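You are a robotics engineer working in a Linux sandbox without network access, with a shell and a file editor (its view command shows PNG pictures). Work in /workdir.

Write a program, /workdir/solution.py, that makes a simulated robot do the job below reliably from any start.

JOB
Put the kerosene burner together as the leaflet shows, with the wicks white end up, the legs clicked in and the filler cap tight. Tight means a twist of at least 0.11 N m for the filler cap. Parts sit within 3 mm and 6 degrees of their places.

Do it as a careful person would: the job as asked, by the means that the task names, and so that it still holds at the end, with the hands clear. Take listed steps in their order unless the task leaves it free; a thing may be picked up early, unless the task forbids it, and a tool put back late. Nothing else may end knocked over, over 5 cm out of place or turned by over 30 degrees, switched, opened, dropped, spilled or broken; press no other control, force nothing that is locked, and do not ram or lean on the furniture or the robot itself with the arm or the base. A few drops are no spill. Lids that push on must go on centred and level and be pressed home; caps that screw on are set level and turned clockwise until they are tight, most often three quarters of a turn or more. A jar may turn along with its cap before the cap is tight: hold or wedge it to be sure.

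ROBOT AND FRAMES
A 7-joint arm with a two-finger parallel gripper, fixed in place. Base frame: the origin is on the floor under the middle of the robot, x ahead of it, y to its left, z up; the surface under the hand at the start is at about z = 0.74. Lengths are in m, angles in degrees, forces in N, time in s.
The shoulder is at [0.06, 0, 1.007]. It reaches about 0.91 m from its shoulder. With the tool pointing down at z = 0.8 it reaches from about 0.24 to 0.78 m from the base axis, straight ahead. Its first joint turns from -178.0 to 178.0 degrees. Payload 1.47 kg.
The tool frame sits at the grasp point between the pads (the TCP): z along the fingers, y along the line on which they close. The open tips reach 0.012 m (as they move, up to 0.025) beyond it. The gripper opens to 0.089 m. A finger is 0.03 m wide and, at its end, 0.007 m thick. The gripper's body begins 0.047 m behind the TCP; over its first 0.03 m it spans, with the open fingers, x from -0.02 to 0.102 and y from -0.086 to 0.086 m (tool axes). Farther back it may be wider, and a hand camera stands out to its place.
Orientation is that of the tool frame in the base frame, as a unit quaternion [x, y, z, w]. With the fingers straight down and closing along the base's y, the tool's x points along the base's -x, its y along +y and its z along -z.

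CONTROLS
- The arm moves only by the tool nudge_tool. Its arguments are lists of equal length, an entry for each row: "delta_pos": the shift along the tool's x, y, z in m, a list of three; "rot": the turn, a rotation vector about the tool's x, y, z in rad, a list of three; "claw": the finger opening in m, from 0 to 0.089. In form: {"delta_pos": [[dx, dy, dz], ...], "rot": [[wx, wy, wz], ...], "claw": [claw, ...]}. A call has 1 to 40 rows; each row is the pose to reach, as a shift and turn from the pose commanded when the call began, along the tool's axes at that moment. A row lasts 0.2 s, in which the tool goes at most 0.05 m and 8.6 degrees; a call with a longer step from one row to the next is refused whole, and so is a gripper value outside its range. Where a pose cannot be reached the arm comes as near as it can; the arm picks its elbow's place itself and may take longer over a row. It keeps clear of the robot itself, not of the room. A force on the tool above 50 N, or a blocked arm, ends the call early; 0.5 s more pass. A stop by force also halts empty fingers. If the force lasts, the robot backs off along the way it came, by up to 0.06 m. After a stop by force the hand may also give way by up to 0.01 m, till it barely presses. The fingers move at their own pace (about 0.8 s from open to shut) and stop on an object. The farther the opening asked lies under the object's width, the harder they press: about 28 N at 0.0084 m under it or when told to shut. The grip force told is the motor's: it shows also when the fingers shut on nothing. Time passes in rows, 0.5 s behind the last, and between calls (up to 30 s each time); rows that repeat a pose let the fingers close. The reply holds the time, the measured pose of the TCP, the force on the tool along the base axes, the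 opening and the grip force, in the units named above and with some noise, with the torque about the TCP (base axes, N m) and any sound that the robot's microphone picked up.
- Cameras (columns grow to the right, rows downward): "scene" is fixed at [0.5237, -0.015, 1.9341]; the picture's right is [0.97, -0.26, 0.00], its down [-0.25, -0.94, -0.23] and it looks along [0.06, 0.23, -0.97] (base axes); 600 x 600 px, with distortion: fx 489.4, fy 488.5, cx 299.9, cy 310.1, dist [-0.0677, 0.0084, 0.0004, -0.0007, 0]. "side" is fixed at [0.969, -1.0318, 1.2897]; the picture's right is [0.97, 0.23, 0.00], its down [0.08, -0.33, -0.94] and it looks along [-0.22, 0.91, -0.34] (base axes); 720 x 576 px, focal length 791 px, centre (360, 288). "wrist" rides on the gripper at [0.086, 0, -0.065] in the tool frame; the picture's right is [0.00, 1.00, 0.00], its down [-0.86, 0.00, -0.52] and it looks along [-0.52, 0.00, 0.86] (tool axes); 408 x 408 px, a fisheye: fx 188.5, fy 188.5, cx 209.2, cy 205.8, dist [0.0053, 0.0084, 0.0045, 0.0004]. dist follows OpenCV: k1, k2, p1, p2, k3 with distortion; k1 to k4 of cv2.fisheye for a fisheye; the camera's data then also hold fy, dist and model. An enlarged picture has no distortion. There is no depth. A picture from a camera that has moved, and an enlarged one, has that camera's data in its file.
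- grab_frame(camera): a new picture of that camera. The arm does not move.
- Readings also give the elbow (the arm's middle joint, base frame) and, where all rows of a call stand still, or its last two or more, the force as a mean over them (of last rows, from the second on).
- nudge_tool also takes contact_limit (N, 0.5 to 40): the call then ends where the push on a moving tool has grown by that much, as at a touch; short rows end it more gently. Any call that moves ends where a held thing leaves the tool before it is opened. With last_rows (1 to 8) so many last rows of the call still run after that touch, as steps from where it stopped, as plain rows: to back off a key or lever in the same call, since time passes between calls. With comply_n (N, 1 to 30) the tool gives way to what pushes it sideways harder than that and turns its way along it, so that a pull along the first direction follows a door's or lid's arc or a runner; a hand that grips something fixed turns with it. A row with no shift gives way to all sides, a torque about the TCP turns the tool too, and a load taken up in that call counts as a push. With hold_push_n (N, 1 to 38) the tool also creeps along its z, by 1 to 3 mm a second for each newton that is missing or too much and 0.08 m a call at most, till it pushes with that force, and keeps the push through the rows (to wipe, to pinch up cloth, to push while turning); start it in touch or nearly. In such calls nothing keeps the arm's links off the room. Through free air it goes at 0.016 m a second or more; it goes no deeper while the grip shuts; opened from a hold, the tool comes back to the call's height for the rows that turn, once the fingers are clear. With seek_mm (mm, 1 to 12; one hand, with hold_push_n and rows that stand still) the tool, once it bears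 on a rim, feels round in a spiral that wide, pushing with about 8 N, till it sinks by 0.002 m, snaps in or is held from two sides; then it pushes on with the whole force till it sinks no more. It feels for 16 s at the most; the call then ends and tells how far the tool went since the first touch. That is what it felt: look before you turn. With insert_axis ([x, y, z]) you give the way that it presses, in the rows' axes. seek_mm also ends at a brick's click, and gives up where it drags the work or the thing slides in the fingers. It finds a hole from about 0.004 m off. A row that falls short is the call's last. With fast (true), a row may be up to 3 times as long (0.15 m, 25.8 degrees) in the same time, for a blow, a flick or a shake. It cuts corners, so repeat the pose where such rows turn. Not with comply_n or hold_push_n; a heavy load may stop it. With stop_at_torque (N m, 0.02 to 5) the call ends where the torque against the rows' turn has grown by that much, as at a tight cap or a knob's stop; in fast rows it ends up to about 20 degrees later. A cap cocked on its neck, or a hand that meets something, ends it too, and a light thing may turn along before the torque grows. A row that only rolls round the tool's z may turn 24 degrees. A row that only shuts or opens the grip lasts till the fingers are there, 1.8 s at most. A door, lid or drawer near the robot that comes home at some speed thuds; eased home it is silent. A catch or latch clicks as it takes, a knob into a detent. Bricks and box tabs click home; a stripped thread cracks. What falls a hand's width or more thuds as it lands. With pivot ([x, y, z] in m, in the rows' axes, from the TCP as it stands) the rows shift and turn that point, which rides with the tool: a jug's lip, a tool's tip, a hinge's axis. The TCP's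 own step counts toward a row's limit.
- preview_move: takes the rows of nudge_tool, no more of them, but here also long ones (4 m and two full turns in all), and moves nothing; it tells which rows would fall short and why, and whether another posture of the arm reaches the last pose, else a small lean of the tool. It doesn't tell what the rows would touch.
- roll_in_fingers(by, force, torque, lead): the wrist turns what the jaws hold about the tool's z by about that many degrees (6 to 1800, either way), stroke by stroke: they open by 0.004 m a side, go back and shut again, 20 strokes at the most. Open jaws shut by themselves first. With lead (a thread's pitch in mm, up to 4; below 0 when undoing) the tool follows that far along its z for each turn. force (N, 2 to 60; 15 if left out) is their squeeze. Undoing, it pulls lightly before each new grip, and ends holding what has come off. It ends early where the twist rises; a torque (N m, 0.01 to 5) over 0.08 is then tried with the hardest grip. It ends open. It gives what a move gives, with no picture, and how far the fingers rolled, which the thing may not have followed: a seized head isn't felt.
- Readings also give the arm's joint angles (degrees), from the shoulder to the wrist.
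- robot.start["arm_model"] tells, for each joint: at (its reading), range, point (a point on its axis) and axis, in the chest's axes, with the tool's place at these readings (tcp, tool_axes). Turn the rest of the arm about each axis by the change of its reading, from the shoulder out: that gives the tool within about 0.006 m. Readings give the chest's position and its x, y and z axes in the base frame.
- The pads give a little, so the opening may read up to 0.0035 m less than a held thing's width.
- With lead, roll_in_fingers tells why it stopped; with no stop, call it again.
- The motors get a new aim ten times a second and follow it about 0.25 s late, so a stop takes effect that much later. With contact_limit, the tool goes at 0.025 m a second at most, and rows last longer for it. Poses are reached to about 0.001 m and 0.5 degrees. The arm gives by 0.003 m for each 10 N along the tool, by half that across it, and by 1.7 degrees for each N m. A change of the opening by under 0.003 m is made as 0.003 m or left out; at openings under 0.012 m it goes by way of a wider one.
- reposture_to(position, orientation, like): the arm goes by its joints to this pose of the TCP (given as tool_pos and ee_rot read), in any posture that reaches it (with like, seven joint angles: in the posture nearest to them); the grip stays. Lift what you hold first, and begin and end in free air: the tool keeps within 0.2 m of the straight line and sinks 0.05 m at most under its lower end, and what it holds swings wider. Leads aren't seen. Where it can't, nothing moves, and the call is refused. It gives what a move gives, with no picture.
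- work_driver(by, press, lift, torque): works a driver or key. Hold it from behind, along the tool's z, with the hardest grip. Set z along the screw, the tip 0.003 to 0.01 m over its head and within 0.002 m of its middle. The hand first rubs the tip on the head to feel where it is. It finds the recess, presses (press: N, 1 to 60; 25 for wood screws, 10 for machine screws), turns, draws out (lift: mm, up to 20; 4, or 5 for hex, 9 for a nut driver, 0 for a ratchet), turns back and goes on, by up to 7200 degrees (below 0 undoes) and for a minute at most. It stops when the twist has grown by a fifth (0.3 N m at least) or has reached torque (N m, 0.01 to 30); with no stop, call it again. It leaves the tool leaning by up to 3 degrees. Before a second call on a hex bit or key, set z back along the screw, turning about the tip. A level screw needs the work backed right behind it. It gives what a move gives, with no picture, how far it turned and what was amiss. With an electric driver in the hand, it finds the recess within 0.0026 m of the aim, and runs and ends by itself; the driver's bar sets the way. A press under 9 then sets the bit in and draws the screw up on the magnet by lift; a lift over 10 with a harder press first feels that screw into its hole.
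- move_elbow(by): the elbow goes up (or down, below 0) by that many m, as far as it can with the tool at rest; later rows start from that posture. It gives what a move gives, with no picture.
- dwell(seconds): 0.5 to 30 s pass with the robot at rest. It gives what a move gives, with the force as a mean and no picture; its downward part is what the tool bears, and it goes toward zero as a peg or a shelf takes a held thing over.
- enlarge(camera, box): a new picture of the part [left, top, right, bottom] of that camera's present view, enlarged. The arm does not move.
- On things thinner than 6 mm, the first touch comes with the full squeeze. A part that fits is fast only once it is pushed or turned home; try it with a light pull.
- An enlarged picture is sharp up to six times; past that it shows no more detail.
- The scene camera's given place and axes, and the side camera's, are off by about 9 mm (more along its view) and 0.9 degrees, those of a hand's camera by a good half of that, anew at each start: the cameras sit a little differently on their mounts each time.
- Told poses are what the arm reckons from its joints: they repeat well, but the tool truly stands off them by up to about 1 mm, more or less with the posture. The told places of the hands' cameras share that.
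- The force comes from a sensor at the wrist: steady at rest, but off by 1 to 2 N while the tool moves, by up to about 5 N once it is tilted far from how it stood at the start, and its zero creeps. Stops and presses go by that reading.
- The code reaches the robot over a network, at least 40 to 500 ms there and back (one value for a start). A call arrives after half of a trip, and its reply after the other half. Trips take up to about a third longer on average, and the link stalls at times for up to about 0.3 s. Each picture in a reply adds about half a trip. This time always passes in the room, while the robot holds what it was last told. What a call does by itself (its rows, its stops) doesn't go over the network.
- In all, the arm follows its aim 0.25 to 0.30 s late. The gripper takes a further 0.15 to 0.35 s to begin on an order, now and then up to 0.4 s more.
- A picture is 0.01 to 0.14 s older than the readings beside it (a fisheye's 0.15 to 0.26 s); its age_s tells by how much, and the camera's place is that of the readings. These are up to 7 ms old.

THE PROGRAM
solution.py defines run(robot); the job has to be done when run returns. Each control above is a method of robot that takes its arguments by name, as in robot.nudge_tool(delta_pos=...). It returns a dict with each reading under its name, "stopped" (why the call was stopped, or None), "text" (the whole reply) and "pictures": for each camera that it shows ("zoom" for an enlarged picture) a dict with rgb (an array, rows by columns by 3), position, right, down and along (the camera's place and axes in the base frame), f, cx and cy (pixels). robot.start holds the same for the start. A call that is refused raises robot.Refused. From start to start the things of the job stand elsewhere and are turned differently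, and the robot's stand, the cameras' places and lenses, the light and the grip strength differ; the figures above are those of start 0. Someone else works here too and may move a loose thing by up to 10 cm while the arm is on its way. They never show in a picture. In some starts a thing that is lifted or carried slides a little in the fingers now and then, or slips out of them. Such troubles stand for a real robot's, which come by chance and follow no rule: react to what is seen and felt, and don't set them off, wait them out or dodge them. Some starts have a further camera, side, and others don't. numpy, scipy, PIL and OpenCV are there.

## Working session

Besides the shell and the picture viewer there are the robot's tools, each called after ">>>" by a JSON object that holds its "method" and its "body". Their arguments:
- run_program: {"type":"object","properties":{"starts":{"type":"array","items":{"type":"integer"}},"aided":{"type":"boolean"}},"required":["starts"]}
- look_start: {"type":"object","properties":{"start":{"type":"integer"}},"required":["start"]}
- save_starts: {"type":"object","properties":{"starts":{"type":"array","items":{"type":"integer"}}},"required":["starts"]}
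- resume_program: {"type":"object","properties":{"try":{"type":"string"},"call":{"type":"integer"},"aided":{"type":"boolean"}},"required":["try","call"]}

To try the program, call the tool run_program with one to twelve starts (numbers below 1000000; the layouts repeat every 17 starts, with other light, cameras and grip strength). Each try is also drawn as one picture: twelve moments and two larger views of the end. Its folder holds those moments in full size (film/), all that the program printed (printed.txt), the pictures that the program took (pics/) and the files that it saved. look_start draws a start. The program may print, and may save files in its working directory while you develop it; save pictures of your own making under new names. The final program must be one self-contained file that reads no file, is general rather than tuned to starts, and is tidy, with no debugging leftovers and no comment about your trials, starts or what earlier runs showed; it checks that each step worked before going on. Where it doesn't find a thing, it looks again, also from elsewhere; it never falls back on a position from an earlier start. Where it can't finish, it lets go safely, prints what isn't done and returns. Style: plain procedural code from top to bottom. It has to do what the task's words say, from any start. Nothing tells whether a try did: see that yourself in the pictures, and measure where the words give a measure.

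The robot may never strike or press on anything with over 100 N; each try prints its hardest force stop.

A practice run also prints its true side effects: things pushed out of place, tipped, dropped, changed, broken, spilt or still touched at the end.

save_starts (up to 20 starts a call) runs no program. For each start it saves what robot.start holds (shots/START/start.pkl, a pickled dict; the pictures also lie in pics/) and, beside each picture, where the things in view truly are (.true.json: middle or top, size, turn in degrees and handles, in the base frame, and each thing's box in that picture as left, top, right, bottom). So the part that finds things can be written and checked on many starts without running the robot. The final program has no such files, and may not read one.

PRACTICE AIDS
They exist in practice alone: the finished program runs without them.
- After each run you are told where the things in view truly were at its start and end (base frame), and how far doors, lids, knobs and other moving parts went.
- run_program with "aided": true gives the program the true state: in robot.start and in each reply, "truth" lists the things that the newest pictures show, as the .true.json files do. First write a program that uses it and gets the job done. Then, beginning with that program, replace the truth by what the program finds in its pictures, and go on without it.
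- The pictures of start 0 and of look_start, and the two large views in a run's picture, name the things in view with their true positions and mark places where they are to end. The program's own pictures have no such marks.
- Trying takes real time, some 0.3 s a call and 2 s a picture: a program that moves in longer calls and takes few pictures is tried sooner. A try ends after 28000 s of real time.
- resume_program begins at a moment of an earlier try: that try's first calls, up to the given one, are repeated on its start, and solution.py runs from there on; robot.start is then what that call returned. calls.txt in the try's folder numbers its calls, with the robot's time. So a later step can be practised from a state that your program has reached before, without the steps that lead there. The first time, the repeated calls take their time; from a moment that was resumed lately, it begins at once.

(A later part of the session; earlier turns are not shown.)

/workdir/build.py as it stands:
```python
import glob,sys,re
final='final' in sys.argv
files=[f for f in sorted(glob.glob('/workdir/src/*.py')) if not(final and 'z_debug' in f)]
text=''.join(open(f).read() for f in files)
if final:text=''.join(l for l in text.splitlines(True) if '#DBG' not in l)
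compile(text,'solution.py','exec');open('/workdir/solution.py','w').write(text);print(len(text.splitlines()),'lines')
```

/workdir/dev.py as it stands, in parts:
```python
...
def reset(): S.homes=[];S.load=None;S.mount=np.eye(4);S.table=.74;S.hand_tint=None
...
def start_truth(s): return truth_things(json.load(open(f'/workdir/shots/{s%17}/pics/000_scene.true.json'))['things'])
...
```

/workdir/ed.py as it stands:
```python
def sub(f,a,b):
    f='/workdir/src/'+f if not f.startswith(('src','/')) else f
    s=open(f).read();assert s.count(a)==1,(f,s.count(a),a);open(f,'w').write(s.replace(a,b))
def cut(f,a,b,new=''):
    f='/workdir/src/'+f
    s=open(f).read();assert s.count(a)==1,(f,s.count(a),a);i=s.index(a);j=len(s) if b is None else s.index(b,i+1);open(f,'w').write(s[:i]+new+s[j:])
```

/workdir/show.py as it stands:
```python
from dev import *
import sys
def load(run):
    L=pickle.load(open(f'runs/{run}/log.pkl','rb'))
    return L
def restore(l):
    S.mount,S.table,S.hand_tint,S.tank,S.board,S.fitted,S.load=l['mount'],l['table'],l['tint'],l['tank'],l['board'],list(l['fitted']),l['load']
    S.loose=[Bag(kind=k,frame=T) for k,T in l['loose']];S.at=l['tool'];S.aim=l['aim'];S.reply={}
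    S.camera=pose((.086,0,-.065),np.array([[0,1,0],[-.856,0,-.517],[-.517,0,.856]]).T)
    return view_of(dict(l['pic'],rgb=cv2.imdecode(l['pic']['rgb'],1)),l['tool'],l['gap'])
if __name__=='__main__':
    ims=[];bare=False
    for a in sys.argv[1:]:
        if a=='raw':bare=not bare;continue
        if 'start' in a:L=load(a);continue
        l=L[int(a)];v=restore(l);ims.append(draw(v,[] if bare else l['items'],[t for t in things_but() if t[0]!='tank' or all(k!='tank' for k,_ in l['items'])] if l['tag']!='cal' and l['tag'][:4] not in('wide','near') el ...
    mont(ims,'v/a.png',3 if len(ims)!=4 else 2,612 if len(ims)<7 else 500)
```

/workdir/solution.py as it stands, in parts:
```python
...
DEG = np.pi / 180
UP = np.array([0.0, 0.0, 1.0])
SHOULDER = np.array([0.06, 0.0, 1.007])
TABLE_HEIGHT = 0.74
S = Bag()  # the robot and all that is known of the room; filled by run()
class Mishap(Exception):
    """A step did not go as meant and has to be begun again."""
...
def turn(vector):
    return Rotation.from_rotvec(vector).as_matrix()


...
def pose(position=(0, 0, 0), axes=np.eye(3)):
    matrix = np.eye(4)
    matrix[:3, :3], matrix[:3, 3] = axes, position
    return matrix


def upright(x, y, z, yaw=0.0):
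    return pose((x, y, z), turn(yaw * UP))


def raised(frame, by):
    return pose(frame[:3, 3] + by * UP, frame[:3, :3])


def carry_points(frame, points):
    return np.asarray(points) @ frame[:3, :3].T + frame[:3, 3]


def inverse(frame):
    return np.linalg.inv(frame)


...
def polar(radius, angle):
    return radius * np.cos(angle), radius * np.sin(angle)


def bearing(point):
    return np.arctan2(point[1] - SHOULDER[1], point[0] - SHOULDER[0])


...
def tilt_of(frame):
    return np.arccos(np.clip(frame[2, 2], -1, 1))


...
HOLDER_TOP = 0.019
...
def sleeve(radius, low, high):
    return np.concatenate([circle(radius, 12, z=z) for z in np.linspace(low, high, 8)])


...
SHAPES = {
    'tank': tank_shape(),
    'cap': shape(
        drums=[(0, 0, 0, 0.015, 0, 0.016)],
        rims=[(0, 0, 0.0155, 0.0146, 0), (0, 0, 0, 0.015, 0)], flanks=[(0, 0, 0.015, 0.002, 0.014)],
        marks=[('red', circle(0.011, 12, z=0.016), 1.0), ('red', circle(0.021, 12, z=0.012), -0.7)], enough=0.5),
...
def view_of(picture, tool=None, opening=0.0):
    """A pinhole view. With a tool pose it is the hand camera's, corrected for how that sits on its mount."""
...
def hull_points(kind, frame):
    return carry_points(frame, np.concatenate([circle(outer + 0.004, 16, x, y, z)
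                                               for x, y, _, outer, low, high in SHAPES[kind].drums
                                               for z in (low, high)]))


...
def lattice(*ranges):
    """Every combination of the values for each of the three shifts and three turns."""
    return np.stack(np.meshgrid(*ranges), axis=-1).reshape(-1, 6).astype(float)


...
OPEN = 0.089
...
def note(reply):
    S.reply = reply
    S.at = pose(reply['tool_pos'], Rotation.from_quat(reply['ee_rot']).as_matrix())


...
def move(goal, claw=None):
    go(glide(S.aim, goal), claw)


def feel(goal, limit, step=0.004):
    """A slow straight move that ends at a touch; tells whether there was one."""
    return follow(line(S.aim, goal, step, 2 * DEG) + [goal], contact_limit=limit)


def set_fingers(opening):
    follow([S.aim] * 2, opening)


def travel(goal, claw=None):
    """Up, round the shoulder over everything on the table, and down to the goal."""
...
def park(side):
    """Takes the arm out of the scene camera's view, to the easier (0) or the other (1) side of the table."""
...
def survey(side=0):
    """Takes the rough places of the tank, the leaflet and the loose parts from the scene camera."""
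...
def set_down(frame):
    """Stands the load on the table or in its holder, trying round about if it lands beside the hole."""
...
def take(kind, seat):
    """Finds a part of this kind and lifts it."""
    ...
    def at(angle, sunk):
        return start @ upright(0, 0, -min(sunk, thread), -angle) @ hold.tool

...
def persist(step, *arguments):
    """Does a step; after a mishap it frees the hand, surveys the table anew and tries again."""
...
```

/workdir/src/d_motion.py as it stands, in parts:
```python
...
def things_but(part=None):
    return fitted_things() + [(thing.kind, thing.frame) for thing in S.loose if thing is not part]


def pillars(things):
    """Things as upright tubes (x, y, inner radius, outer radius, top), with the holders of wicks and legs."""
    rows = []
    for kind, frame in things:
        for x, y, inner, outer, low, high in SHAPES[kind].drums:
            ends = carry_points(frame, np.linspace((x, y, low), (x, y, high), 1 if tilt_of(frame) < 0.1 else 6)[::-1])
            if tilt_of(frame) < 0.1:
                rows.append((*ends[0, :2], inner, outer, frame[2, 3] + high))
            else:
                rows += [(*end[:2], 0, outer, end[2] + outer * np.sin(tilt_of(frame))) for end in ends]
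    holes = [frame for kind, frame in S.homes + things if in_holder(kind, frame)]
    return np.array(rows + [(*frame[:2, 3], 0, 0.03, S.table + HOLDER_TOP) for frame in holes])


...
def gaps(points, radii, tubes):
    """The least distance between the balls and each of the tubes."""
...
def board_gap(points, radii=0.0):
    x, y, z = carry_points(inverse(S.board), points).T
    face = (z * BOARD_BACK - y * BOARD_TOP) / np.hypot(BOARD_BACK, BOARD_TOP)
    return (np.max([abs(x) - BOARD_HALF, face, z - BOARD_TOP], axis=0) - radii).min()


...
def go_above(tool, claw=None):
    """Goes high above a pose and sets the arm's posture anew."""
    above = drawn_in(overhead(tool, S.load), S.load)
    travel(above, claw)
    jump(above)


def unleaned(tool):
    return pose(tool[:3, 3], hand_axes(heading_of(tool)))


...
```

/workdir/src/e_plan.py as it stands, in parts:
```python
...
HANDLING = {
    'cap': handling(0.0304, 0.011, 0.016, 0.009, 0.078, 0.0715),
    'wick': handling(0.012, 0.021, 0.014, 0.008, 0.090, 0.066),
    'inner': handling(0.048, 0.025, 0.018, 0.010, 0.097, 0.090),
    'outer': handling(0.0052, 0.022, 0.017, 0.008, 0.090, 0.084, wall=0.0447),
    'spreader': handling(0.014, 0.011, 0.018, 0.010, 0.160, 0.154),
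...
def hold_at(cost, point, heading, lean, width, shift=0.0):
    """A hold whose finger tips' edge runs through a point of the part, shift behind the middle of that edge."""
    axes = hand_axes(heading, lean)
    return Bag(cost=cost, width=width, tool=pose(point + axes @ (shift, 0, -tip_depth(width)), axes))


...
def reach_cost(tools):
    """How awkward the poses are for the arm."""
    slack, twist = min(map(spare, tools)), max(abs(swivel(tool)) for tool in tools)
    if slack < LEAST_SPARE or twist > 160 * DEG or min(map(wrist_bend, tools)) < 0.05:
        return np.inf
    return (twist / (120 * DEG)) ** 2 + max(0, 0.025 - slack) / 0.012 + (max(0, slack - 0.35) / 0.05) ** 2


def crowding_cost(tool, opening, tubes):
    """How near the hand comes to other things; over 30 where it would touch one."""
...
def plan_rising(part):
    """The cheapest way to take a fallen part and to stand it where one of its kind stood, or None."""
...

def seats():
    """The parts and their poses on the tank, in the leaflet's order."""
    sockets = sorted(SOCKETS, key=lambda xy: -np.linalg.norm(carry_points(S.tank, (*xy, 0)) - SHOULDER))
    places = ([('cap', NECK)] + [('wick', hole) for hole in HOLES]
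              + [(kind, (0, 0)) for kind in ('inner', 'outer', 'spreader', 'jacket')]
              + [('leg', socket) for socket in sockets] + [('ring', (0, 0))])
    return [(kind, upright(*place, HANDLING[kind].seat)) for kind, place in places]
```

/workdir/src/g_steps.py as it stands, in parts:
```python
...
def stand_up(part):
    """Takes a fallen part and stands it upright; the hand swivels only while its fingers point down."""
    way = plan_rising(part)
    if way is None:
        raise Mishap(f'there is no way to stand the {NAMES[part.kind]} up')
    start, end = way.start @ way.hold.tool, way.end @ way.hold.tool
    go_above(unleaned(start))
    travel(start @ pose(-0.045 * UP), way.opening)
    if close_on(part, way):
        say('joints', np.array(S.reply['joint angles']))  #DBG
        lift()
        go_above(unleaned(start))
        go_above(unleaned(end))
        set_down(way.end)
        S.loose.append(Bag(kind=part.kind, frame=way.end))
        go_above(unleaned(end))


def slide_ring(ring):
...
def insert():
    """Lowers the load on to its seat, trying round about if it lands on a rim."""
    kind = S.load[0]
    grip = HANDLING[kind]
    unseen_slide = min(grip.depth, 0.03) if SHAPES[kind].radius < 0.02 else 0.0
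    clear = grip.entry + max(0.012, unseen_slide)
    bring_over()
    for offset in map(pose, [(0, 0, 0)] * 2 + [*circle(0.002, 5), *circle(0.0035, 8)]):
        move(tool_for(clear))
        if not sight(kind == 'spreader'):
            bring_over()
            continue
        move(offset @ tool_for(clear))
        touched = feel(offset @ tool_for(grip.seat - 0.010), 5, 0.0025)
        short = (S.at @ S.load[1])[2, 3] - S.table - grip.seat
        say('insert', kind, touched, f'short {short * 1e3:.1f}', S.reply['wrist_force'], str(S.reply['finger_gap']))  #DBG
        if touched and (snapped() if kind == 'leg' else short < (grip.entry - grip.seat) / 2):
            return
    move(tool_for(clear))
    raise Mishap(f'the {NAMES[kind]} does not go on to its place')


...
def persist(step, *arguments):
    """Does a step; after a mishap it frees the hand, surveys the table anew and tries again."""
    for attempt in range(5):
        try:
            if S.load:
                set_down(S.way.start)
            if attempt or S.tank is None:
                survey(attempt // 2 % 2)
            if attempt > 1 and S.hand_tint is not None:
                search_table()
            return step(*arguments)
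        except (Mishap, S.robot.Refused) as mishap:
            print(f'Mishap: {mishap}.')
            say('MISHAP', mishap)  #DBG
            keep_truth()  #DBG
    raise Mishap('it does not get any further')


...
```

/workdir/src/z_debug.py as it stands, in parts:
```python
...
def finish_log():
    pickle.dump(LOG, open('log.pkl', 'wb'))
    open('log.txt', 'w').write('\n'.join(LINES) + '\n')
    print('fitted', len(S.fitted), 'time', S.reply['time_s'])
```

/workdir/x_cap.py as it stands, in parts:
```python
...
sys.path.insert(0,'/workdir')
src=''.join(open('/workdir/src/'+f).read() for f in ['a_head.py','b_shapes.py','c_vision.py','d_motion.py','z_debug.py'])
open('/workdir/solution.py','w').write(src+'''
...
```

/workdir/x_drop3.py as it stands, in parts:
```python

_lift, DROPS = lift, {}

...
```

View /workdir/v/a.png

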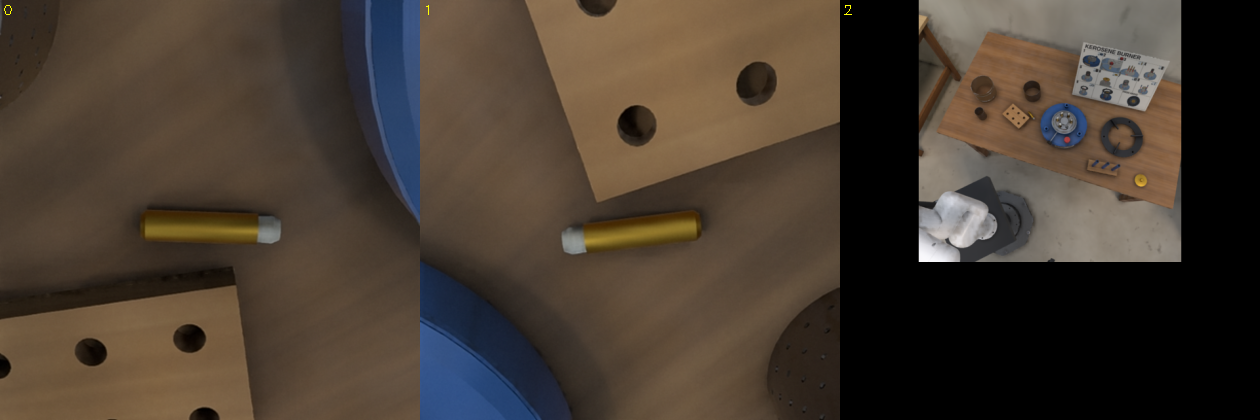

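```bash
cd /workdir && python3 - <<'E'
from ed import *
sub('d_motion.py',"def pillars(things):","def pillars(things, holder_radius=0.03):")
sub('d_motion.py',"(*frame[:2, 3], 0, 0.03, S.table + HOLDER_TOP)","(*frame[:2, 3], 0, holder_radius, S.table + HOLDER_TOP)")
sub('e_plan.py',"""def seats():""",'''def free_spots(tubes):
    """Places on the table amid the known things, those with the most room round them first."""
    places = np.array([frame[:2, 3] for _, frame in S.homes + things_but()], np.float32)
    border = cv2.convexHull(places)
    grid = lattice(*map(np.arange, places.min(axis=0), places.max(axis=0), (0.035, 0.035)), S.table, 0, 0, 0)[:, :3]
    return sorted((spot for spot in grid if cv2.pointPolygonTest(border, tuple(spot[:2]), False) > 0),
                  key=lambda spot: -min(gaps(spot[None], np.zeros(1), tubes).min(), board_gap(spot[None])))


def plan_laying(part):
    """A way to take a fallen part from above and to lay it where there is room to stand it up, or None."""
    kind, model, grip, axis = part.kind, SHAPES[part.kind], HANDLING[part.kind], part.frame[:3, 2]
    tubes, tips = pillars(things_but(part), 0.023), -min(model.radius - 0.002, 0.012)
    level = pose(carry_points(part.frame, model.height / 2 * UP),
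                 turn(np.arctan2(axis[1], axis[0]) * UP) @ turn((0, -np.arcsin(axis[2]), 0)))
    grips = [hold_at(5 * abs(share), np.array([share * model.height, 0, tips]), heading, 0, grip.width)
             for share in (0, -0.15, 0.15, -0.3, 0.3) for heading in (0, np.pi) if not grip.wall]
    grips += [hold_at(2, np.array([0, aside, tips]), heading, 0, model.height)
              for aside in (0, -0.009, 0.009) for heading in (90 * DEG, -90 * DEG) if kind == 'wick']

    def cost(hold, frame):
        tool = frame @ hold.tool
        return hold.cost + reach_cost([tool, raised(tool, 0.05)]) + crowding_cost(tool, hold.width + 0.01, tubes)

    hold = min(grips, key=lambda hold: cost(hold, level), default=None)
    if hold is None or cost(hold, level) > 30:
        return None
    for spot in free_spots(tubes)[:8]:
        for side in (180, 120, -120, 60, -60, 0):
            laid = upright(*(spot + model.radius * UP), bearing(spot) + side * DEG)
            end = laid @ inverse(level) @ part.frame
            points = hull_points(kind, end)
            if (gaps(points, np.zeros(len(points)), tubes).min() > 0.01 and cost(hold, laid) < 10
                    and plan_rising(Bag(kind=kind, frame=end))):
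                hold.tool = inverse(part.frame) @ level @ hold.tool
                return Bag(hold=hold, start=part.frame, end=end, opening=hold.width + 0.01)
    return None


def seats():''')
sub('g_steps.py',"""    \"\"\"Takes a fallen part and stands it upright; the hand swivels only while its fingers point down.\"\"\"
    way = plan_rising(part)
""","""    \"\"\"Stands a fallen part upright, or first lays it in the open; the hand swivels only with its fingers down.\"\"\"
    way = plan_rising(part) or plan_laying(part)
""")
sub('g_steps.py',"""        S.loose.append(Bag(kind=part.kind, frame=way.end))
        go_above(unleaned(end))
""","""        go_above(unleaned(end))
        if tilt_of(way.end) < 45 * DEG:
            S.loose.append(Bag(kind=part.kind, frame=way.end))
        else:
            survey()
""")
E
cat > t_lay.py <<'E'
from show import *
say=lambda *a,**k:None
import builtins
rng=np.random.default_rng(int(sys.argv[2]));kind=sys.argv[1];n=dict(rise=0,lay=0,none=0);worst=0
import dev;dev.say=say
for s in range(17):
    th=start_truth(s);reset();S.tank=[f for k,f in th if k=='tank'][0];S.reply={}
    S.camera=pose((.086,0,-.065),np.array([[0,1,0],[-.856,0,-.517],[-.517,0,.856]]).T)
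    S.board=upright(*(S.tank[:2,3]+polar(.25,np.arctan2(*(np.array([-1,1])*0+([f for k,f in th if k=='ring'][0]-[f for k,f in th if k=='jacket'][0])[:2,3])[::-1])+np.pi/2)),.74,np.arctan2(*(([f for k,f in th if k=='ring'][0]-[f for k,f in th if k=='jacket'][0])[:2,3])[::-1]))
    mine=[f for k,f in th if k==kind];j=rng.integers(len(mine))
    order=['cap','wick','inner','outer','spreader','jacket','leg','ring'];done=order[:order.index(kind)]
    S.fitted=[(k,t) for k,t in seats() if k in done]+[(k,t) for k,t in seats() if k==kind][:j]
    S.homes=[(k,f) for k,f in th if k in done]+[(kind,f) for f in mine[:j+1]]
    S.loose=[Bag(kind=k,frame=f) for k,f in th if k not in done+['tank',kind]]+[Bag(kind=kind,frame=f) for f in mine[j+1:]]
    m=SHAPES[kind];tubes=pillars(things_but(),.021)
    for rep in range(3):
        while 1:
            F=upright(*(mine[j][:2,3]+rng.normal(0,.05,2)),.74+m.radius,rng.uniform(0,7))@pose(axes=turn((0,np.pi/2,0)))@pose(-m.height/2*UP)
            P=carry_points(F,sleeve(m.radius,0,m.height))
            if gaps(P,np.zeros(len(P)),tubes).min()>0:break
        p=Bag(kind=kind,frame=F);t=time.time()
        r='rise' if plan_rising(p) else 'lay' if plan_laying(p) else 'none';n[r]+=1;worst=max(worst,time.time()-t)
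        if r=='none':print(s,(carry_points(F,m.height/2*UP)[:2]).round(2),'gap %.0f'%(1e3*gaps(P,np.zeros(len(P)),tubes).min()),'r %.2f'%np.linalg.norm(carry_points(F,m.height/2*UP)[:2]-SHOULDER[:2]),'%.1fs'%(time.time()-t),end='; ')
print(kind,n,'worst %.1f s'%worst)
E
for k in wick leg inner; do python3 t_lay.py $k 1 > /tmp/lay_$k.txt 2>&1 & done; wait; tail -n 5 /tmp/lay_*.txt | cut -c1-700
```

```text
==> /tmp/lay_inner.txt <==
13 [0.38 0.62] gap 0 r 0.70 1.0s; inner {'rise': 48, 'lay': 2, 'none': 1} worst 6.2 s

==> /tmp/lay_leg.txt <==
0 [0.75 0.01] gap 5 r 0.69 0.5s; 5 [ 0.71 -0.02] gap 4 r 0.65 1.5s; 5 [ 0.7  -0.02] gap 0 r 0.64 0.8s; 6 [ 0.46 -0.44] gap 0 r 0.60 1.4s; 8 [ 0.66 -0.06] gap 9 r 0.60 0.7s; 10 [ 0.36 -0.54] gap 23 r 0.61 0.8s; 16 [ 0.76 -0.14] gap 3 r 0.72 0.4s; leg {'rise': 31, 'lay': 13, 'none': 7} worst 2.7 s

==> /tmp/lay_wick.txt <==
3 [0.45 0.32] gap 9 r 0.50 0.6s; 7 [0.3  0.49] gap 2 r 0.54 0.5s; 10 [0.46 0.15] gap 6 r 0.43 0.5s; 10 [0.46 0.18] gap 0 r 0.44 0.6s; 14 [0.34 0.26] gap 3 r 0.38 0.6s; wick {'rise': 30, 'lay': 16, 'none': 5} worst 9.3 s
```

```bash
cd /workdir && python3 - <<'E'
s=open('t_lay.py').read()
s=s.replace("if k==kind][:j]","if k==kind][:-1]").replace("mine[:j+1]]","mine]").replace("+[Bag(kind=kind,frame=f) for f in mine[j+1:]]","").replace("range(3):","range(5):")
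open('t_lay.py','w').write(s)
E
for k in wick leg inner outer; do python3 t_lay.py $k 2 > /tmp/lay_$k.txt 2>&1 & done; wait; tail -n 5 /tmp/lay_*.txt | cut -c1-700
```

```text
Still running in the background as job /tmp/bash_jobs.1000/a1d798dc2aaa (pid 10209).
```

```bash
tail -n 5 /tmp/lay_*.txt | cut -c1-700; ps aux | grep t_lay | grep -v grep | awk '{print $3,$10,$12,$13,$14}'; nproc
```

```text
==> /tmp/lay_inner.txt <==
1 [0.31 0.57] gap 12 r 0.62 1.8s; 15 [0.43 0.34] gap 11 r 0.50 1.4s; inner {'rise': 81, 'lay': 2, 'none': 2} worst 6.0 s

==> /tmp/lay_leg.txt <==
4 [0.55 0.16] gap 1 r 0.52 1.9s; 5 [0.57 0.1 ] gap 24 r 0.52 1.0s; 5 [0.58 0.09] gap 14 r 0.53 1.1s; 9 [ 0.75 -0.2 ] gap 6 r 0.72 0.6s; 9 [ 0.75 -0.22] gap 4 r 0.72 0.5s; 12 [ 0.74 -0.27] gap 16 r 0.73 0.4s; leg {'rise': 56, 'lay': 23, 'none': 6} worst 3.2 s

==> /tmp/lay_outer.txt <==
outer {'rise': 85, 'lay': 0, 'none': 0} worst 2.8 s

==> /tmp/lay_wick.txt <==
90.9 8:58 t_lay.py wick 2
2
```

```bash
cat /tmp/lay_wick.txt | cut -c1-600; cd /workdir; cat > x_lay.py <<'E'


def keep_truth():
    pass


def lay_near(kind, seat):
    """Test only: takes a standing rod and lays it down where no rising plan exists."""
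    take(kind, seat)
    home, m = S.way.start, SHAPES[kind]
    set_down(home)
    S.loose.append(Bag(kind=kind, frame=home))
    part = S.loose[-1]
    tubes = pillars(things_but(part), 0.022)
    for _ in range(60):
        F = upright(*(home[:2, 3] + RNG.normal(0, 0.05, 2)), S.table + m.radius, RNG.uniform(0, 7)) @ pose(axes=turn((0, np.pi / 2, 0))) @ pose(-m.height / 2 * UP)
    return


_lift, DROPS = lift, {}


def lift():
    _lift()
    kind = S.load[0]
    if DROPS.get(kind, 0) > 0 and hasattr(S.way, 'seat'):
        DROPS[kind] -= 1
        m, tubes = SHAPES[kind], pillars(things_but(), 0.024)
        spots = [s for s in free_spots(tubes) if 0.004 < gaps(s[None], np.zeros(1), tubes).min() and np.linalg.norm(s[:2] - S.way.start[:2, 3]) < 0.1]
        spots.sort(key=lambda s: np.linalg.norm(s[:2] - S.way.start[:2, 3]) + RNG.uniform(0, 0.03))
        spot = spots[0]
        lean = RNG.uniform(0, 7)
        frame = pose(spot + 0.004 * UP, turn(np.array([*polar(22 * DEG, lean), 0])) @ S.way.start[:3, :3])
        travel(raised(frame @ inverse(S.way.grip), 0.04))
        feel(frame @ inverse(S.way.grip), 3)
        S.load = None
        set_fingers(0.05)
        move(raised(S.aim, 0.06))
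        say('DROP', kind, spot)
        raise Mishap('dropped ' + kind)


def run(robot):
    global RNG
    vars(S).update(robot=robot, mount=np.eye(4), scene_error=np.eye(4), table=TABLE_HEIGHT, hand_tint=None,
                   tank=None, board=None, loose=[], fitted=[], homes=[], load=None, claw=OPEN, tight=False)
    note(robot.start)
    S.aim = S.at.copy()
    S.camera = inverse(S.at) @ view_of(robot.start['pictures']['wrist']).told
    RNG = np.random.default_rng(int(robot.start['pictures']['scene']['rgb'].sum()))
    import builtins
    shown = builtins.print
    globals()['print'] = lambda *a: None
    persist(learn_camera)
    report, real = [], plan_rising
    todo = seats()
    for i in (1, 2, 3, 4, 5, 6, 11, 12, 13):
        kind, seat = todo[i]
        DROPS[kind] = int(i in (6, 13))
        first, calls = len(LINES), []

        def refusing(part):
            calls.append(1)
            return None if len(calls) == 1 else real(part)
        globals()['plan_rising'] = refusing
        try:
            persist(put_on, kind, seat)
            failed = False
        except Mishap:
            failed = True
        if i in (6, 13):
            report.append(f"{kind}: " + ','.join(l.split('] ')[1][:46] for l in LINES[first:] if 'MISHAP' in l or 'gripped' in l or 'MISSED' in l) + '!FAIL' * failed)
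    shown('\n'.join(report))
    park(0)
    finish_log()
E
python3 - <<'E'
s=open('/workdir/x_lay.py').read();i=s.index('def lay_near');j=s.index('_lift, DROPS');open('/workdir/x_lay.py','w').write(s[:i]+s[j:])
E
python3 build.py && cat x_lay.py >> solution.py && python3 -c "import solution"
```

```text
4 [0.09 0.55] gap 1 r 0.55 0.5s; 9 [0.37 0.27] gap 5 r 0.41 0.2s; 13 [0.38 0.4 ] gap 1 r 0.51 0.6s; wick {'rise': 40, 'lay': 42, 'none': 3} worst 27.8 s
1922 lines
```

>>> {"method": "run_program", "body": {"starts": [136,130,137,140]}}

```text
start 136: the program ran to its end; ended at 1123 s after 479 calls; force stops 0; side effects: none; picture: runs/031_start136/film.png
truly, at the start (base frame, m): kerosene tank middle [0.631, 0.272, 0.788], turned -36.0 degrees; wick tube middle [0.396, 0.474, 0.771], turned -69.0 degrees; wick tube middle [0.412, 0.435, 0.771], turned -69.0 degrees; wick tube middle [0.427, 0.396, 0.771], turned -69.0 degrees; wick tube middle [0.435, 0.49, 0.771], turned -69.0 degrees; wick tube middle [0.451, 0.45, 0.771], turned -69.0 degrees; wick tube middle [0.466, 0.411, 0.771], turned -69.0 degrees; inner flame tube middle [0.266, 0.532, 0.775], turned -16.0 degrees; outer flame tube middle [0.57, 0.527, 0.778], turned -126.0 degrees; burner jacket middle [0.337, 0.655, 0.788], turned 169.0 degrees; flame spreader middle [0.848, -0.158, 0.752], turned 173.0 degrees; pot ring middle [0.884, 0.083, 0.756], turned -57.0 degrees; burner leg middle [0.666, 0.018, 0.813], turned -39.0 degrees; burner leg middle [0.705, -0.014, 0.813], turned -39.0 degrees; burner leg middle [0.744, -0.045, 0.813], turned -39.0 degrees; filler cap middle [0.555, 0.091, 0.748], turned -95.0 degrees
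truly, at the end (base frame, m): kerosene tank middle [0.632, 0.272, 0.788], turned -36.0 degrees; wick tube middle [0.606, 0.296, 0.833], turned -102.0 degrees; wick tube middle [0.665, 0.29, 0.833], turned -66.0 degrees; wick tube middle [0.661, 0.255, 0.833], turned -165.0 degrees; wick tube middle [0.51, 0.608, 0.746], turned -116.0 degrees; wick tube middle [0.602, 0.261, 0.833], turned -66.0 degrees; wick tube middle [0.637, 0.309, 0.833], turned -156.0 degrees; inner flame tube middle [0.266, 0.532, 0.775], turned -16.0 degrees; outer flame tube middle [0.57, 0.527, 0.778], turned -126.0 degrees; burner jacket middle [0.337, 0.655, 0.788], turned 169.0 degrees; flame spreader middle [0.848, -0.158, 0.752], turned 173.0 degrees; pot ring middle [0.884, 0.083, 0.756], turned -57.0 degrees; burner leg middle [0.69, 0.354, 0.869], turned -5.0 degrees; burner leg middle [0.674, 0.187, 0.869], turned -24.0 degrees; burner leg middle [0.537, 0.285, 0.869], turned -131.0 degrees; filler cap middle [0.555, 0.091, 0.748], turned -95.0 degrees
wick: gripped wick 0.012 27.70 lean 0,MISHAP dropped wick,MISHAP there is no way to stand the wick up,MISHAP there is no way to stand the wick up,MISHAP there is no way to stand the wick up,MISHAP there is no way to stand the wick up!FAIL
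leg: gripped leg 0.0149 27.70 lean 0,MISHAP dropped leg,MISHAP the burner leg was not found and taken,gripped leg 0.0144 28.10 lean 90,gripped leg 0.0144 27.60 lean 90,gripped leg 0.0149 28.00 lean 0,MISHAP the burner leg slipped out of the finge,gripped leg 0.0144 28.30 lean 90,gripped leg 0.0149 28.20 lean 0

start 130: the program ran to its end; ended at 1342 s after 539 calls; force stops 0; side effects: none; picture: runs/031_start130/film.png
truly, at the start (base frame, m): kerosene tank middle [0.568, 0.146, 0.788], turned 44.0 degrees; wick tube middle [0.243, 0.248, 0.771], turned -41.0 degrees; wick tube middle [0.275, 0.22, 0.771], turned -41.0 degrees; wick tube middle [0.307, 0.193, 0.771], turned -41.0 degrees; wick tube middle [0.27, 0.28, 0.771], turned -41.0 degrees; wick tube middle [0.302, 0.252, 0.771], turned -41.0 degrees; wick tube middle [0.334, 0.225, 0.771], turned -41.0 degrees; inner flame tube middle [0.333, 0.47, 0.775], turned 136.0 degrees; outer flame tube middle [0.47, 0.351, 0.778], turned 67.0 degrees; burner jacket middle [0.508, 0.546, 0.788], turned 149.0 degrees; flame spreader middle [0.754, -0.264, 0.752], turned 151.0 degrees; pot ring middle [0.857, 0.009, 0.756], turned -27.0 degrees; burner leg middle [0.61, -0.067, 0.813], turned -46.0 degrees; burner leg middle [0.645, -0.103, 0.813], turned -46.0 degrees; burner leg middle [0.68, -0.139, 0.813], turned -46.0 degrees; filler cap middle [0.524, -0.073, 0.748], turned 128.0 degrees
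truly, at the end (base frame, m): kerosene tank middle [0.568, 0.146, 0.788], turned 43.0 degrees; wick tube middle [0.558, 0.183, 0.833], turned -96.0 degrees; wick tube middle [0.591, 0.173, 0.833], turned -12.0 degrees; wick tube middle [0.533, 0.16, 0.833], turned -49.0 degrees; wick tube middle [0.573, 0.116, 0.833], turned -96.0 degrees; wick tube middle [0.54, 0.126, 0.833], turned 32.0 degrees; wick tube middle [0.598, 0.14, 0.833], turned 113.0 degrees; inner flame tube middle [0.333, 0.47, 0.775], turned 136.0 degrees; outer flame tube middle [0.471, 0.352, 0.778], turned 67.0 degrees; burner jacket middle [0.508, 0.546, 0.788], turned 149.0 degrees; flame spreader middle [0.754, -0.264, 0.752], turned 151.0 degrees; pot ring middle [0.857, 0.009, 0.756], turned -27.0 degrees; burner leg middle [0.66, 0.171, 0.869], turned -29.0 degrees; burner leg middle [0.499, 0.22, 0.869], turned -9.0 degrees; burner leg middle [0.647, 0.036, 0.748], turned 106.0 degrees; filler cap middle [0.524, -0.073, 0.748], turned 128.0 degrees
wick: gripped wick 0.0115 27.70 lean 0,MISHAP dropped wick,MISSED wick [ 0.2 -0.1 33.4],MISHAP there is no way to stand the wick up,gripped wick 0.0115 28.00 lean 90,gripped wick 0.0 20.80 lean 70,MISSED wick [-0.164  0.1   -0.008],gripped wick 0.0 21.80 lean 75,MISSED wick [0.3 1.  4.2],gripped wick 0.0115 27.80 lean 80,gripped wick 0.012 28.20 lean 0
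leg: gripped leg 0.0149 28.10 lean 0,MISHAP dropped leg,gripped leg 0.0 22.80 lean 0,MISSED leg [ 0.287 -0.001  0.357],MISHAP the burner leg was not found and taken,MISHAP there is no way to stand the burner leg,gripped leg 0.0 21.90 lean 0,MISSED leg [0.117 0.061 0.157],gripped leg 0.0 21.00 lean 0,MISSED leg [0.566 0.071 0.257],gripped leg 0.0 21.10 lean 0,MISSED leg [0.105 0.319 0.157],MISHAP the burner leg was not found and taken,MISHAP there is no way to stand the burner leg!FAIL

start 137: the program ran to its end; ended at 1056 s after 419 calls; force stops 0; side effects: none; picture: runs/031_start137/film.png
truly, at the start (base frame, m): kerosene tank middle [0.465, 0.328, 0.788], turned 38.0 degrees; wick tube middle [0.162, 0.48, 0.771], turned -67.0 degrees; wick tube middle [0.179, 0.441, 0.771], turned -67.0 degrees; wick tube middle [0.195, 0.403, 0.771], turned -67.0 degrees; wick tube middle [0.2, 0.496, 0.771], turned -67.0 degrees; wick tube middle [0.217, 0.458, 0.771], turned -67.0 degrees; wick tube middle [0.234, 0.419, 0.771], turned -67.0 degrees; inner flame tube middle [0.263, 0.562, 0.775], turned 141.0 degrees; outer flame tube middle [0.386, 0.574, 0.778], turned -41.0 degrees; burner jacket middle [0.19, 0.71, 0.788], turned 0.0 degrees; flame spreader middle [0.707, -0.104, 0.752], turned -19.0 degrees; pot ring middle [0.781, 0.107, 0.756], turned -132.0 degrees; burner leg middle [0.548, 0.071, 0.813], turned -40.0 degrees; burner leg middle [0.587, 0.039, 0.813], turned -40.0 degrees; burner leg middle [0.625, 0.007, 0.813], turned -40.0 degrees; filler cap middle [0.719, 0.311, 0.748], turned 80.0 degrees
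truly, at the end (base frame, m): kerosene tank middle [0.465, 0.329, 0.788], turned 38.0 degrees; wick tube middle [0.468, 0.297, 0.833], turned -141.0 degrees; wick tube middle [0.431, 0.344, 0.833], turned -89.0 degrees; wick tube middle [0.49, 0.353, 0.833], turned -96.0 degrees; wick tube middle [0.495, 0.319, 0.833], turned -24.0 degrees; wick tube middle [0.435, 0.311, 0.833], turned -58.0 degrees; wick tube middle [0.458, 0.366, 0.833], turned -140.0 degrees; inner flame tube middle [0.263, 0.562, 0.775], turned 141.0 degrees; outer flame tube middle [0.386, 0.574, 0.778], turned -41.0 degrees; burner jacket middle [0.19, 0.71, 0.788], turned 0.0 degrees; flame spreader middle [0.707, -0.104, 0.752], turned -19.0 degrees; pot ring middle [0.781, 0.107, 0.756], turned -132.0 degrees; burner leg middle [0.559, 0.345, 0.869], turned -8.0 degrees; burner leg middle [0.403, 0.408, 0.869], turned 7.0 degrees; burner leg middle [0.427, 0.242, 0.869], turned 43.0 degrees; filler cap middle [0.719, 0.311, 0.748], turned 80.0 degrees
wick: gripped wick 0.0119 27.00 lean 0,MISHAP dropped wick,gripped wick 0.0116 27.00 lean 90,gripped wick 0.0 21.70 lean 45,MISSED wick [-0.285  0.079 -0.175],gripped wick 0.0106 27.30 lean 55,gripped wick 0.0119 27.00 lean 0
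leg: gripped leg 0.0149 27.70 lean 0,MISHAP dropped leg,gripped leg 0.0145 26.70 lean 90,gripped leg 0.0145 27.00 lean 90,gripped leg 0.0149 27.10 lean 0

start 140: the program ran to its end; ended at 1235 s after 498 calls; force stops 0; side effects: none; picture: runs/031_start140/film.png
truly, at the start (base frame, m): kerosene tank middle [0.387, 0.375, 0.788], turned -37.0 degrees; wick tube middle [0.112, 0.513, 0.771], turned -38.0 degrees; wick tube middle [0.144, 0.487, 0.771], turned -38.0 degrees; wick tube middle [0.177, 0.461, 0.771], turned -38.0 degrees; wick tube middle [0.138, 0.546, 0.771], turned -38.0 degrees; wick tube middle [0.171, 0.52, 0.771], turned -38.0 degrees; wick tube middle [0.203, 0.494, 0.771], turned -38.0 degrees; inner flame tube middle [0.017, 0.59, 0.775], turned -151.0 degrees; outer flame tube middle [0.426, 0.684, 0.778], turned 93.0 degrees; burner jacket middle [0.131, 0.687, 0.788], turned -133.0 degrees; flame spreader middle [0.556, 0.023, 0.752], turned 145.0 degrees; pot ring middle [0.661, 0.205, 0.756], turned -45.0 degrees; burner leg middle [0.419, 0.144, 0.813], turned -38.0 degrees; burner leg middle [0.458, 0.114, 0.813], turned -38.0 degrees; burner leg middle [0.498, 0.083, 0.813], turned -38.0 degrees; filler cap middle [0.743, 0.062, 0.748], turned 85.0 degrees
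truly, at the end (base frame, m): kerosene tank middle [0.387, 0.376, 0.788], turned -36.0 degrees; wick tube middle [0.362, 0.399, 0.833], turned -83.0 degrees; wick tube middle [0.421, 0.392, 0.833], turned -64.0 degrees; wick tube middle [0.417, 0.358, 0.833], turned -83.0 degrees; wick tube middle [0.386, 0.344, 0.833], turned -82.0 degrees; wick tube middle [0.358, 0.365, 0.833], turned -68.0 degrees; wick tube middle [0.393, 0.413, 0.833], turned -157.0 degrees; inner flame tube middle [0.017, 0.59, 0.775], turned -151.0 degrees; outer flame tube middle [0.426, 0.684, 0.778], turned 93.0 degrees; burner jacket middle [0.128, 0.693, 0.788], turned -135.0 degrees; flame spreader middle [0.556, 0.023, 0.752], turned 146.0 degrees; pot ring middle [0.661, 0.205, 0.756], turned -45.0 degrees; burner leg middle [0.447, 0.457, 0.869], turned 7.0 degrees; burner leg middle [0.429, 0.29, 0.869], turned -10.0 degrees; burner leg middle [0.294, 0.39, 0.869], turned 168.0 degrees; filler cap middle [0.743, 0.062, 0.748], turned 85.0 degrees
wick: gripped wick 0.012 28.00 lean 0,MISHAP dropped wick,gripped wick 0.0116 28.10 lean 0,MISHAP the wick slipped out of the fingers,gripped wick 0.0116 27.60 lean 90,gripped wick 0.0116 27.90 lean 35,gripped wick 0.0116 28.20 lean 0
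leg: gripped leg 0.0148 28.30 lean 0,MISHAP dropped leg,gripped leg 0.0 22.20 lean 0,MISSED leg [0.17  0.072 0.324],gripped leg 0.0 22.60 lean 0,MISSED leg [-0.246 -0.3    0.224],MISHAP the burner leg was not found and taken,gripped leg 0.0148 28.40 lean 90,gripped leg 0.0144 27.50 lean 45,gripped leg 0.0148 28.20 lean 0
```

```bash
cd /workdir; for s in 130 140; do n=$(grep -n "DROP leg" runs/031_start$s/log.txt | cut -d: -f1); tail -n +$n runs/031_start$s/log.txt | grep -v "find ring\|survey\|scene\|refused" | cut -c1-80 | head -9; done; grep -h "lying2\|rising" runs/031_start136/log.txt | head -4 | cut -c1-60;  grep -h "lying2 leg" runs/031_start130/log.txt | head -2
```

```text
[989] DROP leg [ 0.696 -0.09   0.74 ]
[989] MISHAP dropped leg
[1006]   find cap [0.88, 0.39]
[1006]   leaning leg 0.00 28.08
[1006]   find leg [0.47, 0.49, 0.49]
[1006] #73 wide leg
[1006] moved leg 0.04
[1011]   find cap [0.86, 0.32]
[1011]   leaning leg 0.00 31.06
[812] DROP leg [0.55  0.057 0.74 ]
[812] MISHAP dropped leg
[828]   find spreader [0.7, 0.27, 0.28]
[828]   find cap []
[828]   leaning leg 0.06 28.30
[828]   find leg [0.5, 0.49, 0.48]
[828] #67 wide leg
[828] moved leg 0.10
[835]   find spreader [0.75, 0.4, 0.33]
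[370] #39 lying2 wick 0.41 90.00
[423] #44 lying2 wick 0.51 90.00
[423] rising 30 None
[474] #49 lying2 wick 0.47 90.00
[1157] #96 lying2 leg 0.60 90.00
[1335] #119 lying2 leg 0.57 90.00
```

```bash
cd /workdir && ls && ls old runs* tries* 2>/dev/null | head -80 && wc -l src/*.py && cat build.py
```

```text
boards.pkl
build.py
c1.py
cal.pkl
dev.py
ed.py
geo.py
lib0.py
mont.py
o1
o2
old
pics
runs
shots
show.py
skin_leg.npy
skin_wick.npy
solution.py
src
start0
strips.pkl
t_band.py
t_bench.py
t_c.py
t_cal.py
t_cal2.py
t_cal3.py
t_feat.py
t_foot.py
t_lay.py
t_leaf.py
t_lean.py
t_lean2.py
t_lie.py
t_lie2.py
t_lie3.py
t_lie4.py
t_lie5.py
t_load.py
t_mem.py
t_ml.py
t_moves.py
t_near.py
t_np.py
t_ov.py
t_pin.py
t_plan.py
t_prof.py
t_rise.py
t_rise2.py
t_sc.py
t_skin.py
t_sum.py
t_sur.py
t_sw.py
t_true.py
t_wr.py
t_x.py
v
x1.pkl
x2.pkl
x_cap.py
x_drop.py
x_drop2.py
x_drop3.py
x_lay.py
x_sweep.py
x_topple.py
old:
arm.py
col.py
e1.py
e2.py
e3.py
e4.py
final_022.py
final_030.py
g1.py
g2.py
g3.py
g4.py
g5.py
legs.py
src_011
src_014
src_022
src_027
src_030

runs:
002_start0
003_start8
004_start7
005_start7
006_start7
007_start0
007_start1
007_start2
007_start3
007_start4
007_start5
009_start0
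009_start12
009_start7
010_start7
011_start1
011_start10
011_start11
011_start13
011_start14
011_start2
011_start3
011_start4
011_start5
011_start6
011_start8
011_start9
012_start12
012_start13
012_start14
012_start15
012_start16
012_start2
012_start6
012_start9
013_start1
013_start4
013_start7
013_start8
014_start47
014_start50
014_start51
014_start52
014_start54
014_start55
014_start56
014_start58
014_start59
014_start61
014_start62
014_start64
015_start1
015_start3
015_start4
015_start8
016_start0
016_start10
016_start11
   95 src/a_head.py
  174 src/b_shapes.py
  443 src/c_vision.py
  272 src/d_motion.py
  252 src/e_plan.py
  276 src/f_find.py
  371 src/g_steps.py
   39 src/z_debug.py
 1922 total
import glob,sys,re
final='final' in sys.argv
files=[f for f in sorted(glob.glob('/workdir/src/*.py')) if not(final and 'z_debug' in f)]
text=''.join(open(f).read() for f in files)
if final:text=''.join(l for l in text.splitlines(True) if '#DBG' not in l)
compile(text,'solution.py','exec');open('/workdir/solution.py','w').write(text);print(len(text.splitlines()),'lines')
```

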